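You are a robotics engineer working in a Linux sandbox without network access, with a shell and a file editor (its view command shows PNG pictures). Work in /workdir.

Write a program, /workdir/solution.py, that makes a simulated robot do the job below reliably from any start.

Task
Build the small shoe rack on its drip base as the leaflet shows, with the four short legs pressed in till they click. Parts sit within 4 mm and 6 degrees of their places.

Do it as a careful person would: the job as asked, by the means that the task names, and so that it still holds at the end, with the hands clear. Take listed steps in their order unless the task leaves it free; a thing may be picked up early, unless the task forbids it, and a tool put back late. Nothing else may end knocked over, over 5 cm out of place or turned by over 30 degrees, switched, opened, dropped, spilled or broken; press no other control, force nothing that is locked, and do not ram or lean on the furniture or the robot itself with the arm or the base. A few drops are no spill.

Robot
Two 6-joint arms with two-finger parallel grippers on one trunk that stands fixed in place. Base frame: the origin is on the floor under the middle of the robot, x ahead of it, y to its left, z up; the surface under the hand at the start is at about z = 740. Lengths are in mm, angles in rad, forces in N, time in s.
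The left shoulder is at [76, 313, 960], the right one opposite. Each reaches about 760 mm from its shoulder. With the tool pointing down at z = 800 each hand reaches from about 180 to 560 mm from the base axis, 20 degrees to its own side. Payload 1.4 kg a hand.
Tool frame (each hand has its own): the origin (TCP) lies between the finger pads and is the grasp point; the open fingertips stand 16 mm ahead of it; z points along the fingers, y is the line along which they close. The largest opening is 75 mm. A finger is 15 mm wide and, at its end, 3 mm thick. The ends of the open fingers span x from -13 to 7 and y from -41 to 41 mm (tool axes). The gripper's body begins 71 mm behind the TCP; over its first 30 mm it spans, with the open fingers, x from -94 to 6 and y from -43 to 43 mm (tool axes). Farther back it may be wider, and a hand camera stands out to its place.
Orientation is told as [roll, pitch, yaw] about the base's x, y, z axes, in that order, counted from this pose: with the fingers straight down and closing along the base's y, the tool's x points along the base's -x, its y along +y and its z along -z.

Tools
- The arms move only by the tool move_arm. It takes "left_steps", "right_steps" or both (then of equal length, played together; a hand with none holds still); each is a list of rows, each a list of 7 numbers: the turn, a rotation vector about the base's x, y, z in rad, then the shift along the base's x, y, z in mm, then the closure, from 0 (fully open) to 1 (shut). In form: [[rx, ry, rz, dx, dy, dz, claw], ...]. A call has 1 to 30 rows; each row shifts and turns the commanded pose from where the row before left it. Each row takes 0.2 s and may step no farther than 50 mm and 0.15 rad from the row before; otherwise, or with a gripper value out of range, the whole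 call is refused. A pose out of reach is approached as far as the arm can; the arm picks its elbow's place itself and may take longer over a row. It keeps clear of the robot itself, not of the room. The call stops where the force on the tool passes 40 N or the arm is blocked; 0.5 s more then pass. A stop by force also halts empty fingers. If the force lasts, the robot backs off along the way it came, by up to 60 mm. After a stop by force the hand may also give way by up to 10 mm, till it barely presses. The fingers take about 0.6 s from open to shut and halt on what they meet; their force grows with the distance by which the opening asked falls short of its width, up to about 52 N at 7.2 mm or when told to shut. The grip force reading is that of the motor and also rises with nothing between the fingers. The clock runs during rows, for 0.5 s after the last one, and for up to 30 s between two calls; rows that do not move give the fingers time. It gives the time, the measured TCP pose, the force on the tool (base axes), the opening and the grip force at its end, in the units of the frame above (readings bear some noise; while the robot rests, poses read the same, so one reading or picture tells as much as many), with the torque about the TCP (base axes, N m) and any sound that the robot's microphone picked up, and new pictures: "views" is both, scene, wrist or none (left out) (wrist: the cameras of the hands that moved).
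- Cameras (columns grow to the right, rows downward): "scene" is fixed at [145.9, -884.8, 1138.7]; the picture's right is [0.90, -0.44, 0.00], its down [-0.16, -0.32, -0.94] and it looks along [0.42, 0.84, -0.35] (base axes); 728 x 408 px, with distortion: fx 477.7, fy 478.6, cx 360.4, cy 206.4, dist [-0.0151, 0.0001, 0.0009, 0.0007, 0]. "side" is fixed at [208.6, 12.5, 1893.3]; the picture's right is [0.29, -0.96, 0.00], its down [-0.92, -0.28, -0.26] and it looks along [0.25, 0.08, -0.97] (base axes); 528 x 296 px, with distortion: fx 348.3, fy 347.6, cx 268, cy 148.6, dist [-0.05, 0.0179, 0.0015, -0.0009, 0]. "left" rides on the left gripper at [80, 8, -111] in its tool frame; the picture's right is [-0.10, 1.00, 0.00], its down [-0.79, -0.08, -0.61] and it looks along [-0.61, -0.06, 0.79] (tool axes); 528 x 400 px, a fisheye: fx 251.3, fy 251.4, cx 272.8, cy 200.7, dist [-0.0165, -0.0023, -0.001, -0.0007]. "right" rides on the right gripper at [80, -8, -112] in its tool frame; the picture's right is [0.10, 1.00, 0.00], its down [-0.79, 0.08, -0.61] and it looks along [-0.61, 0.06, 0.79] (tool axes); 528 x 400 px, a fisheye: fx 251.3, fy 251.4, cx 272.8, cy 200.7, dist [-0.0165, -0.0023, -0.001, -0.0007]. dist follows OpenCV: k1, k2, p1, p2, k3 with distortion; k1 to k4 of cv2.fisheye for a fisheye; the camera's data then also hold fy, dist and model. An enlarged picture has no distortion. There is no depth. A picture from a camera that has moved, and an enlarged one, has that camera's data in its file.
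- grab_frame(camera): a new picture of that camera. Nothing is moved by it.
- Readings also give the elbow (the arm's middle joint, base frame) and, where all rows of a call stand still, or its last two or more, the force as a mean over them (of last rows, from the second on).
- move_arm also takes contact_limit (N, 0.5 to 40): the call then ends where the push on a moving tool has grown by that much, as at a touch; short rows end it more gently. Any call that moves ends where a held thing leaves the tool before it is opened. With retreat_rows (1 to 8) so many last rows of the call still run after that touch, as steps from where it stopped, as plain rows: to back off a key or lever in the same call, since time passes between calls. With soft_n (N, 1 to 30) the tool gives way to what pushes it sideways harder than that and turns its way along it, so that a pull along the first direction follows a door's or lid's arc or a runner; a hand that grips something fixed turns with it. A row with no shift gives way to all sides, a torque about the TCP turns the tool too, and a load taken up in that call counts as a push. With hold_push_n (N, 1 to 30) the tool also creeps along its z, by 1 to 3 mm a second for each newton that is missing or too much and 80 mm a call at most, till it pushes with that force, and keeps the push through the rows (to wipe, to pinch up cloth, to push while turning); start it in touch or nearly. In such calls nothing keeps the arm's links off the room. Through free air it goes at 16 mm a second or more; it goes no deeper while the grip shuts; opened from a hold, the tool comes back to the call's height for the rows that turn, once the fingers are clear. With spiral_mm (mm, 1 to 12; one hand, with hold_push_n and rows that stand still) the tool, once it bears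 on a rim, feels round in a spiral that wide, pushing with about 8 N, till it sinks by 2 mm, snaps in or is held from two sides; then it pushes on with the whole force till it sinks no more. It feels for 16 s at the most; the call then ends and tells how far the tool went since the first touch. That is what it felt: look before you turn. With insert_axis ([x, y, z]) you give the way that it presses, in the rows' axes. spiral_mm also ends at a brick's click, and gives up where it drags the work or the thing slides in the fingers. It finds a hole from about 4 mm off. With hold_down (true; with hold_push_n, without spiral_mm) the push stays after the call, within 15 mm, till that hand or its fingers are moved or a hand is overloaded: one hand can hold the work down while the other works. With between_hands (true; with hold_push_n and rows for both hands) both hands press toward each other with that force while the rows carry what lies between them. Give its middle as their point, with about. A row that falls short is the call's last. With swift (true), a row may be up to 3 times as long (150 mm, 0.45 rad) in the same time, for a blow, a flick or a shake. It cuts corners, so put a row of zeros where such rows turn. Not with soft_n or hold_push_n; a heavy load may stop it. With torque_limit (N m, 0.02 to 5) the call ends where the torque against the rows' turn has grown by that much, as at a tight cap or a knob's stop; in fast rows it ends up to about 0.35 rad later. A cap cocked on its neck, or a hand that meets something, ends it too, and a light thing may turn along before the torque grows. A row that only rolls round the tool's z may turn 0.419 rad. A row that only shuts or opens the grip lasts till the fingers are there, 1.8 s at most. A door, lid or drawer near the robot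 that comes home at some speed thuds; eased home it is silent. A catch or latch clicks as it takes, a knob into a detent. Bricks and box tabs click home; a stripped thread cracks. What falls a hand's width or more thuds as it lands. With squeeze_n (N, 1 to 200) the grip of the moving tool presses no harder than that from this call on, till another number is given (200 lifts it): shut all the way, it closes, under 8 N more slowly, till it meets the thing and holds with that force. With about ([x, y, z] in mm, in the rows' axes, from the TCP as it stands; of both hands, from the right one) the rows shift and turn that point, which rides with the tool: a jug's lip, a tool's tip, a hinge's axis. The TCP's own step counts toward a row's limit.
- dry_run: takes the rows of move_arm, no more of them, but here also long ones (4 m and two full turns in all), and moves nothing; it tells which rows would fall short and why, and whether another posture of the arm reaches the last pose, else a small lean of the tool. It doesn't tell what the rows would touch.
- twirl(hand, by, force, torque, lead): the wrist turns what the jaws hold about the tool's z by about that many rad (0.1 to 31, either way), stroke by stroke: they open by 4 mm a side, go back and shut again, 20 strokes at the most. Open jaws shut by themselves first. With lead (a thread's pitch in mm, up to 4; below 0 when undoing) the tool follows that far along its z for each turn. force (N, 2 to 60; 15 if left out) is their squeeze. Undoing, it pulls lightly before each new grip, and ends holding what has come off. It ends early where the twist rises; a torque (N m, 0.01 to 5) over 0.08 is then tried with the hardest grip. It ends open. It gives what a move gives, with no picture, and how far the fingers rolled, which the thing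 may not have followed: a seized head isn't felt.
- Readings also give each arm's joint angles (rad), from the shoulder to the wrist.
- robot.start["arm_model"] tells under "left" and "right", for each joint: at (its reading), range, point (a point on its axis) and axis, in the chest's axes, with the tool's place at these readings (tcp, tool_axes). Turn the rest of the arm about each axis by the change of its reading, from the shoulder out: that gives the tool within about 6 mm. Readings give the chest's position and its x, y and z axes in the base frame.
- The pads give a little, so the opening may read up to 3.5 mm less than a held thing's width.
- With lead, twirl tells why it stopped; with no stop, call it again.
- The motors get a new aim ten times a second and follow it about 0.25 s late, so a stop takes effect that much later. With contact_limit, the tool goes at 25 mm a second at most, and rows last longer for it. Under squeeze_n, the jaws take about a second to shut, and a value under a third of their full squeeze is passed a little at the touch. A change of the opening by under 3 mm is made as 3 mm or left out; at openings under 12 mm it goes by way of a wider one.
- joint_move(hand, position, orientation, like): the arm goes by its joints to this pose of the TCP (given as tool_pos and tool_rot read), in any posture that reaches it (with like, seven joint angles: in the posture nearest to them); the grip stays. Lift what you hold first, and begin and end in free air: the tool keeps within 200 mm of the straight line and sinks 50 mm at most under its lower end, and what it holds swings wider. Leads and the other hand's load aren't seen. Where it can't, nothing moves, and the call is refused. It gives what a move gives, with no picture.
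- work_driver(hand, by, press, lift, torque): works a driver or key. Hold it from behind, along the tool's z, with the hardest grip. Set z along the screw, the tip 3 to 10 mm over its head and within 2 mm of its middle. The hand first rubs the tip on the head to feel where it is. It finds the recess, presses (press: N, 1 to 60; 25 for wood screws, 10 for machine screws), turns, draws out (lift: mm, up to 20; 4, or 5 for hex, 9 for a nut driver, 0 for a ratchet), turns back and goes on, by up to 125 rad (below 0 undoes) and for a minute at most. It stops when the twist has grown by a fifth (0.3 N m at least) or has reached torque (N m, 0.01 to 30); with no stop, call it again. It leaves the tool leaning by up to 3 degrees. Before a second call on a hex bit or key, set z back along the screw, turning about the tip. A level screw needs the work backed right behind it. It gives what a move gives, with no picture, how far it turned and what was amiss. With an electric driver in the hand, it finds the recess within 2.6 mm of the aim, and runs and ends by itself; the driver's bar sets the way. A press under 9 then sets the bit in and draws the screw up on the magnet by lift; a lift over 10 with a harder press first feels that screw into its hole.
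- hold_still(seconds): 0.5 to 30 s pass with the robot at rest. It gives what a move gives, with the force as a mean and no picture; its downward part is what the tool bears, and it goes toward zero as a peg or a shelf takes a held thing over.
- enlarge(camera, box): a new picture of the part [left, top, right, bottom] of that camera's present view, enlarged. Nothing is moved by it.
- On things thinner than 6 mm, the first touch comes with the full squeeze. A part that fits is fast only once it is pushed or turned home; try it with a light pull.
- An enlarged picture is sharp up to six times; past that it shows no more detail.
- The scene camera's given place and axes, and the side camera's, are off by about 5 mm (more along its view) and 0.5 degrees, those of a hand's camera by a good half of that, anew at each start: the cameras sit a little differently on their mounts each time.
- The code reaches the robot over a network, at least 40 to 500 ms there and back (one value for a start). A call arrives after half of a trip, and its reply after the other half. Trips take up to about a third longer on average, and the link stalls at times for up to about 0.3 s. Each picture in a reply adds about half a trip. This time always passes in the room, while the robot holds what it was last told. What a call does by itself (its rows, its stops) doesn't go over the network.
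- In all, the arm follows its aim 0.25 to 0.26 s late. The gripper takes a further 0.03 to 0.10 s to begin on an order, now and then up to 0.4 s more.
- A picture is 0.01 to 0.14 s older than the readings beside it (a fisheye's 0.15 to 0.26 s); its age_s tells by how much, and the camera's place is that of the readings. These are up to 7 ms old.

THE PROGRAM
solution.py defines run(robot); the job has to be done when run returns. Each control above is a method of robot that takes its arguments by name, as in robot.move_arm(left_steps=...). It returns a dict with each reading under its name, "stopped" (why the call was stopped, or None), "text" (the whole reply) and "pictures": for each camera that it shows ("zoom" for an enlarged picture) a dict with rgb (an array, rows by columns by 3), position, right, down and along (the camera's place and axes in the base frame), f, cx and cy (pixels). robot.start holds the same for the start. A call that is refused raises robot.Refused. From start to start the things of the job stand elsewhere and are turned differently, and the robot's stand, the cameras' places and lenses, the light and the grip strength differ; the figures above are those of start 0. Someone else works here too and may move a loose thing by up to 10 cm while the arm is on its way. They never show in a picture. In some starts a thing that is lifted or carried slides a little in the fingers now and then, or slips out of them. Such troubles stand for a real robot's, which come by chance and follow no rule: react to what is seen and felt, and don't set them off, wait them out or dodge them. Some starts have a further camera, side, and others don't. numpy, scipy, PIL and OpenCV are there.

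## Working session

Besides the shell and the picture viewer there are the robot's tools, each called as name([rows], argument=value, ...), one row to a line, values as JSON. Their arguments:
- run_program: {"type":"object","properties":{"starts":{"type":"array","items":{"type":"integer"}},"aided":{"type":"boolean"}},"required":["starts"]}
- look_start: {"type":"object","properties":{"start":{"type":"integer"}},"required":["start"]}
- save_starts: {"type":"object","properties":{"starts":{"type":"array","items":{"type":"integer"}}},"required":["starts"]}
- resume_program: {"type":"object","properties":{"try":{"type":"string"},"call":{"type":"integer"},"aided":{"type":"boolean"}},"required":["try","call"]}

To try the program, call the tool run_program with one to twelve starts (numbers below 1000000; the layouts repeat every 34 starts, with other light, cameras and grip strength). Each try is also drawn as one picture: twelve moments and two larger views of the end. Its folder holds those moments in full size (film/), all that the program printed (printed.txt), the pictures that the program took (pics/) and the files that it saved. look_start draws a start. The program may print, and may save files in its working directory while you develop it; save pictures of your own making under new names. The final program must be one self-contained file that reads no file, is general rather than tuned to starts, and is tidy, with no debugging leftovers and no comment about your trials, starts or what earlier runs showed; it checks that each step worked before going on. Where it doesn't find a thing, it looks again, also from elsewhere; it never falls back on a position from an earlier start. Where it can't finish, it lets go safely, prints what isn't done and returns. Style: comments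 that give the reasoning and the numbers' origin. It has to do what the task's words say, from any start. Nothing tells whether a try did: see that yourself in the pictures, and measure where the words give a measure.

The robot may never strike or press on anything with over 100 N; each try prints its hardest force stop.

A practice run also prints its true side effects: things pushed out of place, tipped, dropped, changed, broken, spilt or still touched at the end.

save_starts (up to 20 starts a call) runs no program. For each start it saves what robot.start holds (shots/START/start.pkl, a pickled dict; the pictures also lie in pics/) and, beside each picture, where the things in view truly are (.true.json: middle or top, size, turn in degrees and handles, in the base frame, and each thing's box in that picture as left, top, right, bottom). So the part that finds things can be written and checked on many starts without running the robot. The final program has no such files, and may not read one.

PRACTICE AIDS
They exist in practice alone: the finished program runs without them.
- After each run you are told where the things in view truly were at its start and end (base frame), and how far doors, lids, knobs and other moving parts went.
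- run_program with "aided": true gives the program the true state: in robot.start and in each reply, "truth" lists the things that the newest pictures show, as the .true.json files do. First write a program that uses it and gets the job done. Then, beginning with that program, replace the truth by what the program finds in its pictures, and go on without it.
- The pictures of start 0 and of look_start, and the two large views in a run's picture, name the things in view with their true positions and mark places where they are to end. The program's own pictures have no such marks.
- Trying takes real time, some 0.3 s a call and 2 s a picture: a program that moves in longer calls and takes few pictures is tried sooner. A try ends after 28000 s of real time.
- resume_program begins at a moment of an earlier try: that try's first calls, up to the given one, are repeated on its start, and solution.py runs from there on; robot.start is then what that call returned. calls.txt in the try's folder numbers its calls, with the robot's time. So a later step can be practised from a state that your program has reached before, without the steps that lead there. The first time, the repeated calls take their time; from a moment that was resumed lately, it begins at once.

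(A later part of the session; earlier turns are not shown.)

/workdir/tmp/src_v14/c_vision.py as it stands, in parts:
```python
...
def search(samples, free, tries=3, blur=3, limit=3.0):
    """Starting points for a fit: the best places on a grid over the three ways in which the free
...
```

```bash
cd /workdir && cat > tmp/t80.py <<'E'
import glob,re,numpy as np
rows=[]
for f in sorted(glob.glob('runs/0[3-9]*_start*/printed.txt')):
    L=open(f).read().split('\n');kind=None;last=None;ins=[]
    for i,l in enumerate(L):
        if l.startswith('== '): kind=l.split()[1];ins=[]
        if ' look' in l and re.match(r'\s+\[\d+\] look',l): last=l
        if l.strip().startswith('* in') and kind=='rod':
            ins.append([float(x) for x in re.findall(r'-?\d+\.\d*',l)][:6])
        if 'PLACED rod' in l:
            v=[float(x) for x in re.findall(r'-?\d+\.\d*',l)]
            bars=re.findall(r'bar:(-?[\d.]+)',last);n=re.search(r' x(\d)',last).group(1)
            bad=any("doesn't sit" in x for x in L[i+1:i+3])
            rows.append((f.split('/')[1],ins[-1] if ins else None,len(ins),v,bars,n,bad))
print(len(rows))
import collections
print(collections.Counter((r[5],sum(b!='-1.00' for b in r[4])) for r in rows))
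I=np.array([r[1] for r in rows if r[1]]).reshape(-1,2,3)
for nm,a in(('|x|',abs(I[...,0]).max(1)),('|y|',abs(I[...,1]).max(1)),('z',I[...,2].max(1))): print(nm,np.percentile(a,[50,75,90,95,98,100]).round(1))
for r in rows:
    if r[1] and (r[6] or r[2]>1 or max(abs(r[1][0]),abs(r[1][3]))>3.5 or max(r[1][2],r[1][5])>4): print(*r)
E
python3 tmp/t80.py | cut -c1-200
```

```text
169
Counter({('2', 1): 111, ('3', 2): 56, ('2', 2): 2})
|x| [1.5 2.1 3.3 3.9 4.4 5.4]
|y| [0.7 1.3 1.7 2.6 3.1 5.3]
z [0.1 1.2 4.1 5.3 6.4 7. ]
034_start43 [-1.9, 0.1, 0.6, -2.0, 0.1, 2.7] 3 [0.74, 0.2, -0.1, 0.2, 0.7, -0.1, 0.1] ['-1.00', '0.66'] 2 False
036_start37 [2.0, -0.0, 5.4, 2.7, -0.1, -1.8] 3 [0.71, 0.6, -0.5, 6.7, 0.2, -0.6, -0.1] ['-1.00', '0.73'] 2 True
036_start37 [-3.6, -0.2, 6.8, 0.1, -0.3, 0.6] 3 [0.87, -0.3, -0.3, 2.3, -0.3, -0.3, 0.3] ['0.32', '0.63'] 2 False
036_start37 [0.2, 0.2, 5.0, 0.8, 0.2, 1.7] 1 [0.73, 0.6, 1.3, 7.9, 0.5, 1.2, 0.1] ['-1.00', '0.67'] 2 True
036_start48 [-4.0, -2.0, 4.6, 0.6, -2.1, 3.6] 1 [0.7, 0.2, -0.0, 0.6, 0.6, -0.0, 0.6] ['-1.00', '0.83'] 2 False
036_start48 [-2.9, -0.1, 3.5, -0.6, -0.2, 4.7] 3 [0.8, 0.0, 1.3, 0.7, 0.0, 1.3, 0.6] ['-1.00', '0.72'] 2 False
036_start48 [-1.2, -5.2, 1.6, -3.9, -5.3, 4.9] 1 [0.69, -0.1, -0.8, -0.3, 0.3, -0.8, 0.3] ['-1.00', '0.83'] 2 False
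036_start50 [-0.5, 1.5, 4.7, 1.5, 1.5, 6.1] 1 [0.7, -0.2, 0.6, 0.2, -0.0, 0.6, -0.0] ['0.73', '-1.00'] 2 False
045_start27 [1.7, 0.2, 2.1, -3.8, 0.2, 3.5] 1 [0.65, -0.2, 0.8, -0.4, -0.1, 0.8, 0.5] ['0.68', '-1.00'] 2 False
046_start14 [-5.1, -1.7, 6.6, 0.7, -1.7, 4.1] 1 [0.7, -0.0, -2.2, 0.4, 0.5, -2.2, 0.6] ['-1.00', '0.82'] 2 False
046_start14 [-4.9, -0.9, 6.2, 0.5, -0.9, 7.0] 1 [0.72, -0.0, -0.6, 0.3, 0.1, -0.6, -0.1] ['-1.00', '0.83'] 2 False
046_start16 [-0.7, -0.3, 5.0, 1.8, -0.3, 3.3] 1 [0.76, 0.1, 0.0, 0.3, -0.1, 0.0, 0.5] ['0.61', '-1.00'] 2 False
046_start41 [3.0, 1.6, 0.7, 2.8, 1.6, 0.4] 2 [0.83, -0.7, 2.1, -0.2, 0.1, 2.1, -0.6] ['0.76', '-1.00'] 2 False
046_start41 [-4.0, 1.3, 2.1, 1.8, 1.2, 1.5] 1 [0.67, -0.4, 2.1, -0.2, -0.7, 2.0, 5.5] ['0.76', '-1.00'] 2 True
046_start41 [3.6, 0.2, -0.2, 2.0, 0.2, 0.8] 1 [0.75, -0.1, 0.8, 0.5, 0.2, 0.8, -2.2] ['0.78', '-1.00'] 2 False
046_start44 [2.1, 0.9, 1.7, 1.6, 0.9, 0.0] 2 [0.68, 0.6, 0.5, 0.3, 0.6, 0.5, -0.0] ['0.75', '0.80'] 3 False
046_start44 [-0.0, 0.6, -1.2, -0.7, 0.6, -2.5] 1 [0.56, -0.9, 0.7, 1.1, -0.4, 0.7, 4.0] ['0.74', '-1.00'] 2 True
046_start53 [-4.3, -3.0, 6.5, 2.7, -3.1, 3.8] 1 [0.71, 0.1, -0.4, 0.2, 0.6, -0.4, 0.4] ['-1.00', '0.82'] 2 False
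046_start53 [3.3, -0.6, 0.0, 4.4, -0.6, 0.1] 1 [0.69, -0.0, 0.2, -0.1, 1.2, 0.2, -3.6] ['-1.00', '0.75'] 2 False
050_start54 [0.2, 3.9, 2.5, 0.2, 3.9, 5.1] 1 [0.62, -0.1, 0.8, -0.2, -0.3, 0.8, -0.2] ['0.79', '-1.00'] 2 False
051_start55 [-0.9, 0.8, -0.2, -0.7, 0.8, 0.6] 2 [0.77, -0.2, -0.2, -0.6, -0.0, -0.2, 0.3] ['-1.00', '0.64'] 2 False
051_start56 [1.4, 1.9, 0.0, 1.5, 1.9, 1.1] 2 [0.71, -0.7, 0.1, -3.4, 0.3, 0.1, 0.6] ['-1.00', '0.80'] 2 False
051_start57 [-3.3, -3.9, 2.2, -2.2, -3.9, 5.2] 2 [0.71, 0.1, 0.6, -0.3, 0.8, 0.6, 0.3] ['-1.00', '0.76'] 2 False
051_start57 [0.6, 0.7, 1.5, -1.5, 0.7, 0.6] 2 [0.61, 0.1, 0.4, -0.3, 0.2, 0.4, 0.3] ['-1.00', '0.68'] 2 False
051_start58 [1.2, 0.2, -0.7, 0.6, 0.2, -1.1] 1 [0.6, -0.6, -1.4, 4.2, 1.6, -1.4, 0.4] ['0.72', '0.55'] 3 True
051_start58 [0.1, -0.8, -0.3, -1.3, -0.8, 0.2] 2 [0.8, 0.3, 0.2, -0.1, -0.7, 0.2, -0.8] ['0.71', '0.73'] 3 False
051_start61 [-3.6, -2.7, 6.1, 0.5, -2.7, 6.0] 1 [0.74, 0.1, 0.1, -0.7, 0.5, 0.1, -0.7] ['-1.00', '0.78'] 2 False
051_start62 [-3.9, -2.2, 2.4, -2.2, -2.2, 0.5] 1 [0.7, 0.1, 1.2, 0.2, 0.9, 1.2, -0.1] ['-1.00', '0.76'] 2 False
051_start62 [-2.3, 1.3, 3.4, -5.4, 1.2, 6.1] 1 [0.74, -0.3, -1.4, 0.8, -0.9, -1.5, 0.3] ['-1.00', '0.71'] 2 False
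051_start62 [3.5, 1.4, -1.9, 2.9, 1.4, 0.4] 2 [0.83, 0.2, 1.2, -1.2, -0.2, 1.2, 0.3] ['0.87', '0.79'] 2 False
051_start62 [0.8, 1.7, -1.6, 1.4, 1.7, -1.6] 2 [0.88, -0.6, 0.1, -0.4, -0.6, 0.1, -0.2] ['-1.00', '0.66'] 2 False
051_start64 [-2.1, 1.7, 4.9, 1.9, 1.7, 3.8] 1 [0.81, -0.2, -1.4, 0.2, 0.4, -1.4, -0.2] ['0.79', '0.55'] 3 False
051_start64 [2.6, 1.0, 0.0, -0.0, 1.0, -2.3] 2 [0.69, -0.1, 0.8, -0.3, 0.4, 0.8, -0.3] ['0.79', '-1.00'] 2 False
051_start64 [-0.9, 2.5, 5.4, 1.8, 2.4, 2.7] 1 [0.71, -0.5, -1.2, -0.9, -0.4, -1.2, 0.3] ['0.79', '-1.00'] 2 False
051_start64 [-1.9, -0.6, -0.2, -1.2, -0.6, -0.8] 2 [0.81, -0.9, 0.7, 0.5, 0.0, 0.7, 0.9] ['0.84', '0.77'] 3 False
051_start66 [2.6, -1.2, 3.1, -0.0, -1.2, 1.8] 2 [0.9, 0.2, -0.7, 0.3, -0.2, -0.7, 1.1] ['0.85', '0.67'] 3 False
051_start68 [0.4, -0.2, 3.8, 0.6, -0.2, -0.0] 2 [0.78, -0.6, -0.0, -2.1, 0.8, -0.0, 0.0] ['-1.00', '0.79'] 2 False
```

```bash
cd /workdir && sed -n '/^def make_bar\|^def bar_shape/,/^def /p' src/b_shapes.py | head -50; grep -n "^def \|^class " src/b_shapes.py src/c_vision.py; sed -n '/    def overview/,/    def doubts/p' src/f_scene.py; sed -n '/^def off_axis/,$p' src/f_scene.py; sed -n '/^def lookouts/,/    def other/p' src/f_scene.py
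```

```text
def bar_shape(tube=11.0, half=11.0, end=62.0, under=12.3, teeth=36.5, wall_top=35.0, wall=-5.7, gap=5.4,
              hole=6.6, sink=2.8, cone=9.3):
    """Origin under the middle, y along the bar; the three pockets open toward +x."""
    s, floor = Shape(), POCKET_FLOOR
    for y in (-SOCKET_Y, SOCKET_Y):
        s.tube([0, y, 0], [0, y, BAR_HEIGHT], tube, 12, short=4)
        s.ring([0, y, 0], tube, 20)
        s.ring([0, y, BAR_HEIGHT], tube, 20)
        s.ring([0, y, BAR_HEIGHT], cone, 14, 0.2)
        s.ring([0, y, BAR_HEIGHT - sink], hole, 14, 0.8)
    s.box([-half, -end, under], [half, end, floor])
    s.box([-half, -end, floor], [wall, end, wall_top])
    for x, z in ((half, under), (-half, under), (-half, wall_top)):
        s.line([x, -end, z], [x, end, z], 26)
    sides = [-end]
    for y in (-POCKET_PITCH, 0, POCKET_PITCH):
        sides += [y - gap, y + gap]
        for x, z in ((half, floor), (wall, wall_top)):
            s.line([x, y - gap, z], [x, y + gap, z], 3, 0.6)
        for k in (-gap, gap):
            s.line([half, y + k, floor], [half, y + k, teeth - 2], 3, 0.5)
            s.line([half, y + k, teeth - 2], [wall, y + k, teeth - 2], 4, 0.5)
    sides.append(end)
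    for a, b in zip(sides[::2], sides[1::2]):  # the teeth between the pockets, with 2 mm chamfers
        s.box([wall, a, floor], [half, b, teeth - 2])
        s.box([wall, a + 2, floor], [half, b - 2, teeth])
        s.line([half, a + 2, teeth], [half, b - 2, teeth], 5)
    return s.finish([[0, y, floor, 13] for y in np.linspace(-52, 52, 9)])


def peg_shape(length):
src/b_shapes.py:16:def pierces(low, high, rays, reach):
src/b_shapes.py:25:class Shape:
src/b_shapes.py:110:def base_shape(rim=14.0, wall=5.0, floor=8.0, inset=0.4, boss=12.0, hole=6.3, cone=7.9, sink=1.2):
src/b_shapes.py:129:def bar_shape(tube=11.0, half=11.0, end=62.0, under=12.3, teeth=36.5, wall_top=35.0, wall=-5.7, gap=5.4,
src/b_shapes.py:159:def peg_shape(length):
src/b_shapes.py:168:def rod_shape():
src/b_shapes.py:177:def handle_shape():
src/b_shapes.py:193:def holder_shape(X=115.0, Y=95.0):
src/b_shapes.py:204:def card_shape(left=310.3, right=-109.7, low=-46.0, high=256.0, w=64.8, h=34.0):
src/b_shapes.py:215:def block_shape(*boxes):
src/b_shapes.py:231:def finger_sections(z):
src/b_shapes.py:235:class HandShape(Shape):
src/b_shapes.py:260:class Balls:
src/b_shapes.py:272:def hand_balls(opening):
src/c_vision.py:9:class Body:
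src/c_vision.py:33:def hidden(eye, points, bodies):
src/c_vision.py:41:def ramp(x, zero, one):
src/c_vision.py:45:def tones(image):
src/c_vision.py:51:def wood_tones(picture):
src/c_vision.py:59:class View:
src/c_vision.py:168:class Samples:
src/c_vision.py:220:def strain(free):
src/c_vision.py:225:def nudge(free, step):
src/c_vision.py:230:def refine(sets, free, reach, widths):
src/c_vision.py:254:def agreement(sets, within=1.0):
src/c_vision.py:266:def tally(views, bodies):
src/c_vision.py:271:def search(samples, free, tries=3, blur=3, limit=3.0):
src/c_vision.py:295:def surprise(strains):
src/c_vision.py:300:def scatter(sets, free, catch, keep_best, count=160):
src/c_vision.py:336:def samples(views, bodies, free=None):
src/c_vision.py:345:def merit(sets, free):
src/c_vision.py:349:def take_best(sets, free, steps, reach, widths):
src/c_vision.py:362:def locate(views, bodies, free, tries=3, blur=3, rounds=1, catch=5):
src/c_vision.py:384:def stuff_map(view, stuff, but=()):
src/c_vision.py:405:def evenly(points, count):
src/c_vision.py:414:def marks(bodies):
src/c_vision.py:437:def scan(view, family, region, count):
src/c_vision.py:466:def odd_map(view, base):
src/c_vision.py:487:def votes(maps, points):
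src/c_vision.py:493:def oddness(maps, poses, shape):
src/c_vision.py:500:class Ground:
src/c_vision.py:528:def innards(shape):
src/c_vision.py:533:def odd_spots(maps, ground, rng):
src/c_vision.py:550:def fallen_poses(maps, shape, ground, last):
    def overview(self, points, weights, past, enlarged=False):
        """A look by a free arm from a lookout. Its views stay true when the arm moves on."""
        arm = self.go_look(self.free_arms(), points, weights, past, 0.7 if enlarged else 0.92)
        self.orient(arm)
        views = [arm.view] + (self.close_ups([arm], [points]) if enlarged else [])
        self.fit([arm], [arm], views, [])
        hand = Body("hand", arm.hand.shape, None, arm.pose)
        eye = Body("eye", None, hand, arm.eye.rel)
        eye.wood = arm.eye.wood
        return [View(view.lens, eye, self.screens(arm, hand), self.known) for view in views]

    def doubts(self, part):
def off_axis(arm, points):
    """The angle from the axis of the arm's camera to the middle of the points."""
    return np.arccos(unit(apply(inv(arm.eye.pose), points).mean(0))[2])


def in_sight(c, field):
    """Which points, in the camera's axes, show well: off the picture's border and the shut fingers."""
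    across, down = np.moveaxis(unit(c[..., :2]) * np.arctan2(norm(c[..., :2]), c[..., 2])[..., None], -1, 0)
    return (np.hypot(across, down) < field) & (abs(down) < 0.72) & (down < 0.9 * np.maximum(abs(across) - 0.15, 0) - 0.2)


def overlook(eyes, spots):
    """How well (0 to 1) each spot on the table is seen from each place: from near, and from above."""
    distance = cdist(eyes, spots)
    steep = (eyes[:, 2:] - spots[:, 2]) / distance
    return np.clip((750 - distance) / 300, 0, 1) * np.clip((steep - 0.35) / 0.35, 0, 1)
def lookouts(side):
    """Joint angles, well inside their ranges, at which the camera faces the table."""
    q = np.random.default_rng(0).uniform([-1.4, -0.9, 0.8, -0.6, -0.9, -1.7], [0.6, 1.0, 2.7, 1.38, 0.9, 1.7], (40000, 6))
    q[:, 0] *= SIDE[side]
    eyes = np.concatenate([forward(part, side) @ MOUNT[side] for part in np.split(q, 10)])
    clear = eyes[:, :3, :3] @ unit([0, -0.4, 1])  # the middle of the picture's part above the fingers
    x, y, z = eyes[:, :3, 3].T
    q = q[(clear[:, 2] < -0.25) & (x > 150) & (y * SIDE[side] > -120) & (z > TABLE + 130)]
    return q[stand_gap(q) > 30]


class Table:
    surveyed = False

    def __init__(self, robot):
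        self.robot, self.things, self.base = robot, [], None
        self.lost = []     # things, each with what stands in it, that are to be found again
        self.doubted = []  # places where a lost part seemed to be, but didn't show well or couldn't be taken
        self.arms = [Arm(robot, side) for side in SIDE]
        self.lookouts = {arm: lookouts(arm.side) for arm in self.arms}

    def other(self, arm):
```

```bash
cd /workdir && sed -n 1,382p src/c_vision.py
```

```text
# ------------------------------------------------------------------------------------------------
# Seeing: the shapes' edges are fitted to the pictures' edges.
# ------------------------------------------------------------------------------------------------
ODDS = 0.7  # what a sample with the wrong stuff beside it costs; one on an edge earns 1
TRUST = 0.3  # neighbouring samples err alike, so each counts as this much of a measurement good to 1 px


class Body:
    """A thing with a pose in its parent's axes (in the robot's, with no parent).

    Fits move `rel`, held toward `home` by the standard deviations in `sigma`.
    """

    def __init__(self, kind, shape=None, parent=None, rel=None, sigma=None):
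        self.kind, self.shape, self.facing = kind, shape, [0.0]  # for a bar, the evidence for each way round
        self.put(parent, np.eye(4) if rel is None else rel, np.zeros(6) if sigma is None else sigma)

    def put(self, parent, rel, sigma):
        self.parent, self.rel, self.home, self.sigma = parent, rel.copy(), rel.copy(), sigma

    @property
    def pose(self):
        return self.rel if self.parent is None else self.parent.pose @ self.rel

    def chain(self):
        return [self] + ([] if self.parent is None else self.parent.chain())

    def corners(self):
        return apply(self.pose, list(itertools.product(*zip(self.shape.low, self.shape.high))))


def hidden(eye, points, bodies):
    result = np.zeros(len(points), bool)
    for body in bodies:
        back = inv(body.pose)
        result[~result] = body.shape.hides(apply(back, eye), apply(back, points[~result]))
    return result


def ramp(x, zero, one):
    return np.clip((x - zero) / (one - zero), 0, 1)


def tones(image):
    """Brightness and coolness (blue over red) of each pixel, as logarithms: light and colour cast only add to them."""
    colour = np.log(image + 6)
    return colour.mean(2), colour[..., 2] - colour[..., 0]


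def wood_tones(picture):
    """The tones of the table in a camera. It is 0.45 warmer than the gripper, which fills the picture's foot."""
    bright, cool = tones(cv2.blur(picture["rgb"].astype(np.float32), (3, 3)))
    black, neutral = (np.median(tone[345:398, 225:320]) for tone in (bright, cool))
    wood = bright[(cool < neutral - 0.35) & (bright > black)]
    return np.median(wood) if len(wood) > 3000 else black + 0.8, neutral - 0.45


class View:
    """One picture and the body that stands for its camera. `screens` gives the bodies that may hide things
    from it, and `known` the outline (a convex hull) of the part of the table on which all things are known."""
    NOISE = 1.2   # grey levels per pixel: weaker slopes are the camera's noise
    GRAIN = 3.0   # and on wood, so much more is its grain
    CLEAR = 4.0   # a slope of this size counts as half a sure edge

    def __init__(self, picture, eye, screens=list, known=list):
        self.lens, self.eye, self.screens, self.known = picture, eye, screens, known
        self.image = cv2.GaussianBlur(picture["rgb"].astype(np.float32), (0, 0), 0.7)
        self.bright, self.cool = (tone - np.float32(wood) for tone, wood in zip(tones(self.image), eye.wood))
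        # +1 on wood, -1 on all else, 0 where that can't be told: wood in shade looks like its mirror image in
        # the black parts' sides, and where the picture is burnt out it has no colour.
        warm = 2 * ramp(self.cool + 0.1 * ramp(self.bright, -0.6, -1.1), 0.28, 0.12) - 1
        self.wood = np.clip(warm, ramp(self.image[..., 0], 235, 250) - 1, ramp(self.bright, -0.65, -0.25))
        self.model, self.bend = picture.get("model"), np.r_[picture.get("dist", [])[::-1], 1]
        self.focal = np.array([picture["f"], picture.get("fy", picture["f"])])
        self.middle = np.array([picture["cx"], picture["cy"]])
        self.size = np.array(self.image.shape[1::-1])
        self.maps = {}

    def pixels(self, c):
        """Pixel places of points given in the camera's axes."""
        if self.model == "fisheye":
            off = np.hypot(c[..., 0], c[..., 1]) + 1e-9
            angle = np.arctan2(off, c[..., 2])
            flat = c[..., :2] * (angle * np.polyval(self.bend, angle**2) / off)[..., None]
        else:
            flat = c[..., :2] / np.maximum(c[..., 2:], 1e-3)
        return flat * self.focal + self.middle

    def rays(self, pixels):
        flat = (pixels - self.middle) / self.focal
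        if self.model != "fisheye":
            return unit(np.c_[flat, np.ones(len(flat))])
        angle = bent = norm(flat) + 1e-9
        for _ in range(5):
            angle = bent / np.polyval(self.bend, angle**2)
        return np.c_[flat * (np.sin(angle) / bent)[:, None], np.cos(angle)]

    def shows(self, c, pixels, border=3):
        inside = ((pixels > border) & (pixels < self.size - 1 - border)).all(-1) & (c[..., 2] > 10)
        if self.model == "fisheye":  # outside about 1.03 focal lengths the picture is black
            inside &= norm((pixels - self.middle) / self.focal) < 1.02
        return inside

    def sees(self, points, but=()):
        """Which of these points the picture shows. The bodies in `but` count as clear."""
        eye = self.eye.pose
        c = apply(inv(eye), points)
        seen = self.shows(c, self.pixels(c))
        seen[seen] = ~hidden(eye[:3, 3], points[seen], [b for b in self.screens() if b not in but])
        return seen

    def table_points(self, pixels):
        """Where the pixels' rays meet the table top, or else points far out along them."""
        eye = self.eye.pose
        rays = self.rays(pixels) @ eye[:3, :3].T
        return eye[:3, 3] + rays * (eye[2, 3] - TABLE - 1) / np.maximum(-rays[:, 2:], 0.02)

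    def expected(self, pixels):
        """+1 where the bare table should show, -1 where a thing that can't look like wood should, else 0."""
        points, screens, known = self.table_points(pixels), self.screens(), self.known()
        plain = [b for b in screens if b.kind in ("base", "bar", "handle", "card")]
        sure = ~hidden(self.eye.pose[:3, 3], points, [b for b in screens if b not in plain])
        result = np.zeros(len(points))
        if len(known):
            result[sure] = (np.c_[points[sure, :2], np.ones(sure.sum())] @ known.T).max(1) < 0
        result[np.flatnonzero(sure)[hidden(self.eye.pose[:3, 3], points[sure], plain)]] = -1
        return result

    def edges_across(self, pixels, normals, sides, reach):
        """Offsets (px) and sureness of the clearest edges along each normal that have the expected stuff on
        their two sides, and for each whole offset how much the stuff there is at odds with that."""
        steps = np.arange(-reach - 3, reach + 4)[None, :, None]
        line = (pixels[:, None] + steps * normals[:, None]).astype(np.float32)
        along = (normals[:, ::-1] * [-1, 1])[:, None].astype(np.float32)
        colour = sum(cv2.remap(self.image, line + k * along, None, cv2.INTER_LINEAR, borderMode=cv2.BORDER_REPLICATE)
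                     for k in (-2, -1, 0, 1, 2)) / 5
        wood = cv2.remap(self.wood, line, None, cv2.INTER_LINEAR)
        odds = np.maximum(np.maximum(-sides[:, :1] * wood[:, :-6], -sides[:, 1:] * wood[:, 6:]), 0)
        slope = norm(colour[:, 3:-1] - colour[:, 1:-3]) / 2
        a, b, c = slope[:, :-2], slope[:, 1:-1], slope[:, 2:]
        noise = self.NOISE + self.GRAIN * np.maximum(np.minimum(wood[:, :-6], wood[:, 6:]), 0)
        peak = np.where((b >= a) & (b > c), np.maximum(b - noise, 0), 0)
        sure = peak / (peak + self.CLEAR) * (1 - 0.85 * odds)
        offset = np.arange(-reach, reach + 1) + 0.5 * (a - c) / np.minimum(a - 2 * b + c, -1e-6)
        best = np.argsort(-sure, 1)[:, :3 + reach // 5]
        sure = np.take_along_axis(sure, best, 1)
        return np.take_along_axis(offset, best, 1) * (sure > 0), sure, odds

    def edge_score(self, pixels, normals, sides, blur):
        """How much of an edge across these normals, with these sides, lies within about `blur` px of these places."""
        if blur not in self.maps:
            gx, gy = (cv2.Sobel(self.image, -1, *d, scale=1 / 8) for d in ((1, 0), (0, 1)))
            xx, xy, yy = (gx * gx).sum(2), (gx * gy).sum(2), (gy * gy).sum(2)
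            noise = self.NOISE + self.GRAIN * np.maximum(cv2.erode(self.wood, np.ones((5, 5))), 0)
            way, slope = 0.5 * np.arctan2(2 * xy, xx - yy), np.maximum(np.sqrt(xx + yy) - noise, 0)
            sure = slope / (slope + 2 * self.CLEAR)
            disc = cv2.getStructuringElement(cv2.MORPH_ELLIPSE, (2 * (blur // 2) + 1,) * 2)
            self.maps[blur] = np.array([cv2.GaussianBlur(cv2.dilate(
                sure * np.maximum(np.cos(2 * (way - k * np.pi / 8)), 0) ** 4, disc), (0, 0), blur / 2)
                for k in range(8)], np.float32)
        way = np.round(np.arctan2(normals[..., 1], normals[..., 0]) * 8 / np.pi).astype(int) % 8
        at, *beside = (np.clip(pixels + 0.5 + k * normals, 0, self.size - 1).astype(int) for k in (0, -4, 4))
        odds = np.maximum(*(-side * self.wood[p[..., 1], p[..., 0]] for side, p in zip(sides.T, beside)))
        return self.maps[blur][way, at[..., 1], at[..., 0]] - 0.4 * np.maximum(odds, 0)


class Samples:
    """The edge samples of some bodies that a view should show, with all hidden ones left out."""

    def __init__(self, view, bodies):
        self.view, self.bodies = view, bodies
        eye, parts = view.eye.pose, []
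        for body in bodies:
            T = body.pose
            place = body.shape.outline(apply(inv(T), eye[:3, 3]))
            # Little shows of a part in the other hand, but that little is what the look is for.
            stress = 2 if body.chain()[-1].kind == "hand" and body.chain()[-1] is not view.eye.parent else 1
            parts.append(np.c_[apply(T, place), body.shape.edges[:, 3:6] @ T[:3, :3].T, place,
                               body.shape.edges[:, 7:] * [1, stress], np.full(len(place), len(parts))])
        rows = np.concatenate(parts)
        rows = rows[view.sees(rows[:, :3])]
        c = apply(inv(eye), rows[:, :3])
        self.owner, self.pixels = rows[:, 11].astype(int), view.pixels(c)
        self.parts = [(bodies[k], rows[self.owner == k, 6:9]) for k in np.unique(self.owner)]
        along = (view.pixels(c + 0.05 * rows[:, 3:6] @ eye[:3, :3]) - self.pixels) / 0.05
        # Offsets are counted in steps across the edge: a pixel, or half a millimetre, to which the shapes hold.
        step = np.clip(0.5 * view.focal[0] / norm(c), 1, 2.5)[:, None]
        self.normals = unit(along)[:, ::-1] * [-1, 1] * step
        self.across = self.normals / step**2
        self.sides = view.expected((self.pixels[:, None] + [[-3], [3]] * self.normals[:, None]).reshape(-1, 2)).reshape(-1, 2)
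        # Samples closer together than 5 px see the same piece of edge and share its weight. Amid many edges,
        # meeting one says less.
        crowd = np.minimum(3 * self.edges(self.pixels, 15)[1], 1).sum(1) if len(rows) else 1
        self.weight = rows[:, 10] * np.minimum(norm(along) * rows[:, 9] / 5, 1) / np.maximum(crowd / 2.5, 1)

    def edges(self, pixels, reach, keep=slice(None)):
        return self.view.edges_across(pixels[keep], self.normals[keep], self.sides[keep], reach)

    def places(self):
        """The samples' places as the bodies are now: in the room, in the camera's axes and in the picture."""
        world = np.concatenate([apply(body.pose, part) for body, part in self.parts])
        c = apply(inv(self.view.eye.pose), world)
        return world, c, self.view.pixels(c)

    def motion(self, free):
        """Pixel places now, and their change with the twists of the free bodies (n x 2 x 6 each)."""
        world, c, pixels = self.places()
        by_shift = (self.view.pixels(c + 0.01 * self.view.eye.pose[:3, None, :3]) - pixels).transpose(1, 2, 0) / 0.01
        by_turn, blocks = np.cross(world[:, None], by_shift), []
        for body in free:
            T = body.pose
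            rides = np.array([body in b.chain() for b in self.bodies], float)[self.owner]
            sign = (rides - (body in self.view.eye.chain()))[:, None, None]
            blocks.append(sign * body.sigma * np.concatenate(
                [by_shift @ T[:3, :3], by_turn @ T[:3, :3] + by_shift @ np.cross(T[:3, 3], T[:3, :3].T).T], 2))
        return pixels, np.concatenate(blocks, 2)


def strain(free):
    """How far the bodies lie from their homes, in standard deviations."""
    return np.concatenate([untwist(inv(b.home) @ b.rel) / np.where(b.sigma > 0, b.sigma, np.inf) for b in free])


def nudge(free, step):
    for body, part in zip(free, step.reshape(-1, 6)):
        body.rel = body.rel @ twist(part * body.sigma)


def refine(sets, free, reach, widths):
    """Gauss-Newton steps that draw each sample to the edges near it, with a shrinking catch width (px).

    Returns the information matrix of the free twists, in units of their standard deviations.
    """
    found = []
    for s in sets:
        pixels = s.places()[2]
        found.append((pixels, *s.edges(pixels, reach)[:2]))
    for width in widths:
        H, g = np.eye(6 * len(free)), -strain(free)
        for s, (start, offset, sure) in zip(sets, found):
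            pixels, J = s.motion(free)
            J = (J * s.across[:, :, None]).sum(1)
            miss = offset - ((pixels - start) * s.across).sum(1)[:, None]
            pull = sure * np.exp(-0.5 * (miss / width) ** 2)
            total = pull.sum(1) + 0.05
            weight = TRUST * s.weight * pull.max(1) / max(width, 1.0)
            H += J.T @ (J * weight[:, None])
            g += J.T @ (weight * (pull * miss).sum(1) / total)
        nudge(free, np.linalg.solve(H, g))
    return H


def agreement(sets, within=1.0):
    """For each body: the weight of its samples that lie on an edge, and the weight of all of them."""
    result = {}
    for s in sets:
        offset, sure, odds = s.edges(s.places()[2], 2)
        hit = ((np.minimum(3 * sure, 1) * np.exp(-0.5 * (offset / within) ** 2)).max(1) - ODDS * odds[:, 2]) * s.weight
        both = np.stack([np.bincount(s.owner, part, len(s.bodies)) for part in (hit, s.weight)], 1)
        for k, body in enumerate(s.bodies):
            result[body] = result.get(body, 0) + both[k]
    return result


def tally(views, bodies):
    """The weight of all the bodies' samples that lie on an edge, and the weight of all of them."""
    return sum(agreement(samples(views, bodies)).values(), np.zeros(2))


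def search(samples, free, tries=3, blur=3, limit=3.0):
    """Starting points for a fit: the best places on a grid over the three ways in which the free
    bodies, within `limit` standard deviations, move the samples the most."""
    pixels, J = samples.motion(free)
    keep = np.argsort(-samples.weight * np.random.default_rng(0).random(len(pixels)))[:350]
    pixels, J, normals, sides, weight = (part[keep] for part in (pixels, J, samples.normals, samples.sides, samples.weight))
    across = (J * unit(normals)[:, :, None]).sum(1) * np.sqrt(weight / weight.sum())[:, None]
    size, ways = np.linalg.svd(across, full_matrices=False)[1:]
    counts = np.minimum(np.ceil(limit * size[:3] / (0.6 * blur)), [20, 16, 6]).astype(int)
    grid = np.array(list(itertools.product(*(np.linspace(-limit, limit, 2 * n + 1) * (n > 0) for n in counts))))
    grid = grid[norm(grid) <= limit * 1.1]
    moves = (J @ ways[:3].T).astype(np.float32)
    score = np.concatenate([
        samples.view.edge_score(pixels + np.einsum("nij,gj->gni", moves, part), normals, sides, blur) @ weight
        for part in np.array_split(grid, 1 + len(grid) // 1000)])
    score -= 0.015 * (grid**2).sum(1) * abs(score.max())
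    starts = []
    for _ in range(min(tries, len(grid))):
        best = grid[score.argmax()]
        starts.append(best @ ways[:3])
        score[norm((grid - best) * size[:3]) < 1.5 * blur] = -np.inf
    return starts


def surprise(strains):
    """What it costs a fit to lie so far from the homes. Now and then a thing is far off, so it grows slowly."""
    return 10 * np.log1p((strains.reshape(strains.shape[:-1] + (-1, 6)) ** 2).sum(-1) / 6).sum(-1)


def scatter(sets, free, catch, keep_best, count=160):
    """Parallel edges can hold a fit in a wrong place. This starts many fits at once, on a linear model,
    and gives the steps to the best few results. They start about `catch` px around the present place;
    with two cameras, most of them along the ways that one of the two can't tell."""
    rng, parts, reach = np.random.default_rng(0), [], 10 + 2 * catch
    for s in sets:
        pixels, J = s.motion(free)
        keep = np.argsort(-s.weight * rng.random(len(pixels)))[:300]
        parts.append(((J * s.across[:, :, None]).sum(1)[keep], *s.edges(pixels, reach, keep),
                      s.weight[keep] * s.weight.sum() / s.weight[keep].sum(), np.full(len(keep), s.view.eye is sets[0].view.eye)))
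    J, offset, sure, odds, weight, first = (np.concatenate(part).astype(np.float32) for part in zip(*parts))
    offset, sure = (np.ascontiguousarray(part.T[:, None]) for part in (offset, sure))
    table = np.arange(-reach, reach + 0.1, 0.5, dtype=np.float32)[:, None]
    now, one, rows = strain(free), np.eye(6 * len(free)), np.arange(len(J))
    scale = J.T @ (J * weight[:, None]) / weight.sum()
    held = [0] + [J.T @ (J * (weight * part)[:, None]) / 100 for part in (first, 1 - first) if not first.all()]
    steps = np.concatenate([rng.normal(size=(count // len(held), len(one)))
                            @ np.linalg.cholesky(np.linalg.inv(one / 1.8**2 + scale / catch**2 + H)).T for H in held])
    steps *= np.linspace(0, 1, len(steps))[rng.permutation(len(steps)), None] ** 0.3
    for width in (0.6 * catch, 0.4 * catch, 2.2, 1.6, 1.2, 1.0, 1.0, None):
        moves = (steps @ J.T).astype(np.float32)
        # What each sample earns, and where it is drawn to, is tabled by its move in half pixels.
        pull = np.minimum(3 * sure, 1) * np.exp(-0.5 * ((offset - table) / (width or 1.0)) ** 2)
        at = np.clip(2 * (moves + reach) + 0.5, 0, 4 * reach).astype(int)
        hold = weight * pull.max(0)[at, rows]
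        if width:
            hold *= TRUST / width
            g = (hold * (((pull * offset).sum(0) / (pull.sum(0) + 1e-6))[at, rows] - moves)) @ J - now - steps
            steps = steps + np.linalg.solve(one + (J.T * hold[:, None]) @ J, g[..., None])[..., 0]
    score, best = hold.sum(1) - ODDS * odds[rows, at // 2] @ weight - surprise(now + steps), []
    while len(best) < keep_best and np.isfinite(score).any():
        best.append(steps[score.argmax()])
        score[(((steps - best[-1]) @ scale) * (steps - best[-1])).sum(1) < 1.0] = -np.inf
    return best


def samples(views, bodies, free=None):
    """With `free`, only the samples that those bodies move in the picture."""
    sets = []
    for view in views:
        shown = [b for b in bodies if not free or any((f in b.chain()) != (f in view.eye.chain()) for f in free)]
        sets += [Samples(view, shown)] if shown else []
    return [s for s in sets if len(s.weight) > 5]


def merit(sets, free):
    return sum(hit for hit, _ in agreement(sets).values()) - surprise(strain(free))


def take_best(sets, free, steps, reach, widths):
    """Fits the free bodies from each of these starting steps, and leaves them at the best result."""
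    begin, results = [b.rel for b in free], []
    for step in steps:
        nudge(free, step)
        refine(sets, free, reach, widths)
        results.append((merit(sets, free), [b.rel for b in free]))
        for body, rel in zip(free, begin):
            body.rel = rel
    for body, rel in zip(free, max(results, key=lambda r: r[0])[1]):
        body.rel = rel


def locate(views, bodies, free, tries=3, blur=3, rounds=1, catch=5):
    """Moves the free bodies so that the edges of `bodies` fit the views. Returns the information matrix."""
    seen, stay = samples(views, bodies, free), [np.zeros(6 * len(free))]
    if seen and tries:
        starts = [start for s in seen if s.weight.sum() > 0.1 * max(s.weight.sum() for s in seen)
                  for start in search(s, free, tries, blur)]
        take_best(seen, free, stay + [-strain(free)] + starts + scatter(seen, free, 3 * blur, 2), 2 * blur + 1,
                  (blur, 0.8 * blur, 0.6 * blur, 0.4 * blur, 1.0))
        seen = samples(views, bodies, free)
    for _ in range(rounds if seen else 0):
        take_best(seen, free, stay + scatter(seen, free, catch, 3), 4, (1.5, 1.2, 1.0))
    return refine(seen, free, 3, (1.2, 1.0, 0.8, 0.8))


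# ------------------------------------------------------------------------------------------------
# Finding: a thing that stands anywhere on the table is first sought by its colour.
# ------------------------------------------------------------------------------------------------
STUFF = {"base": 0, "bar": 1, "handle": 1, "rod": 2, "card": 3}  # blue, black, steel, white; upright steel mirrors wood
CELL = 4.0  # mm between the places that are tried
WHOLE_TABLE = np.array([[170, -660], [960, 660]])  # what the hands can reach of it, and a little more
```

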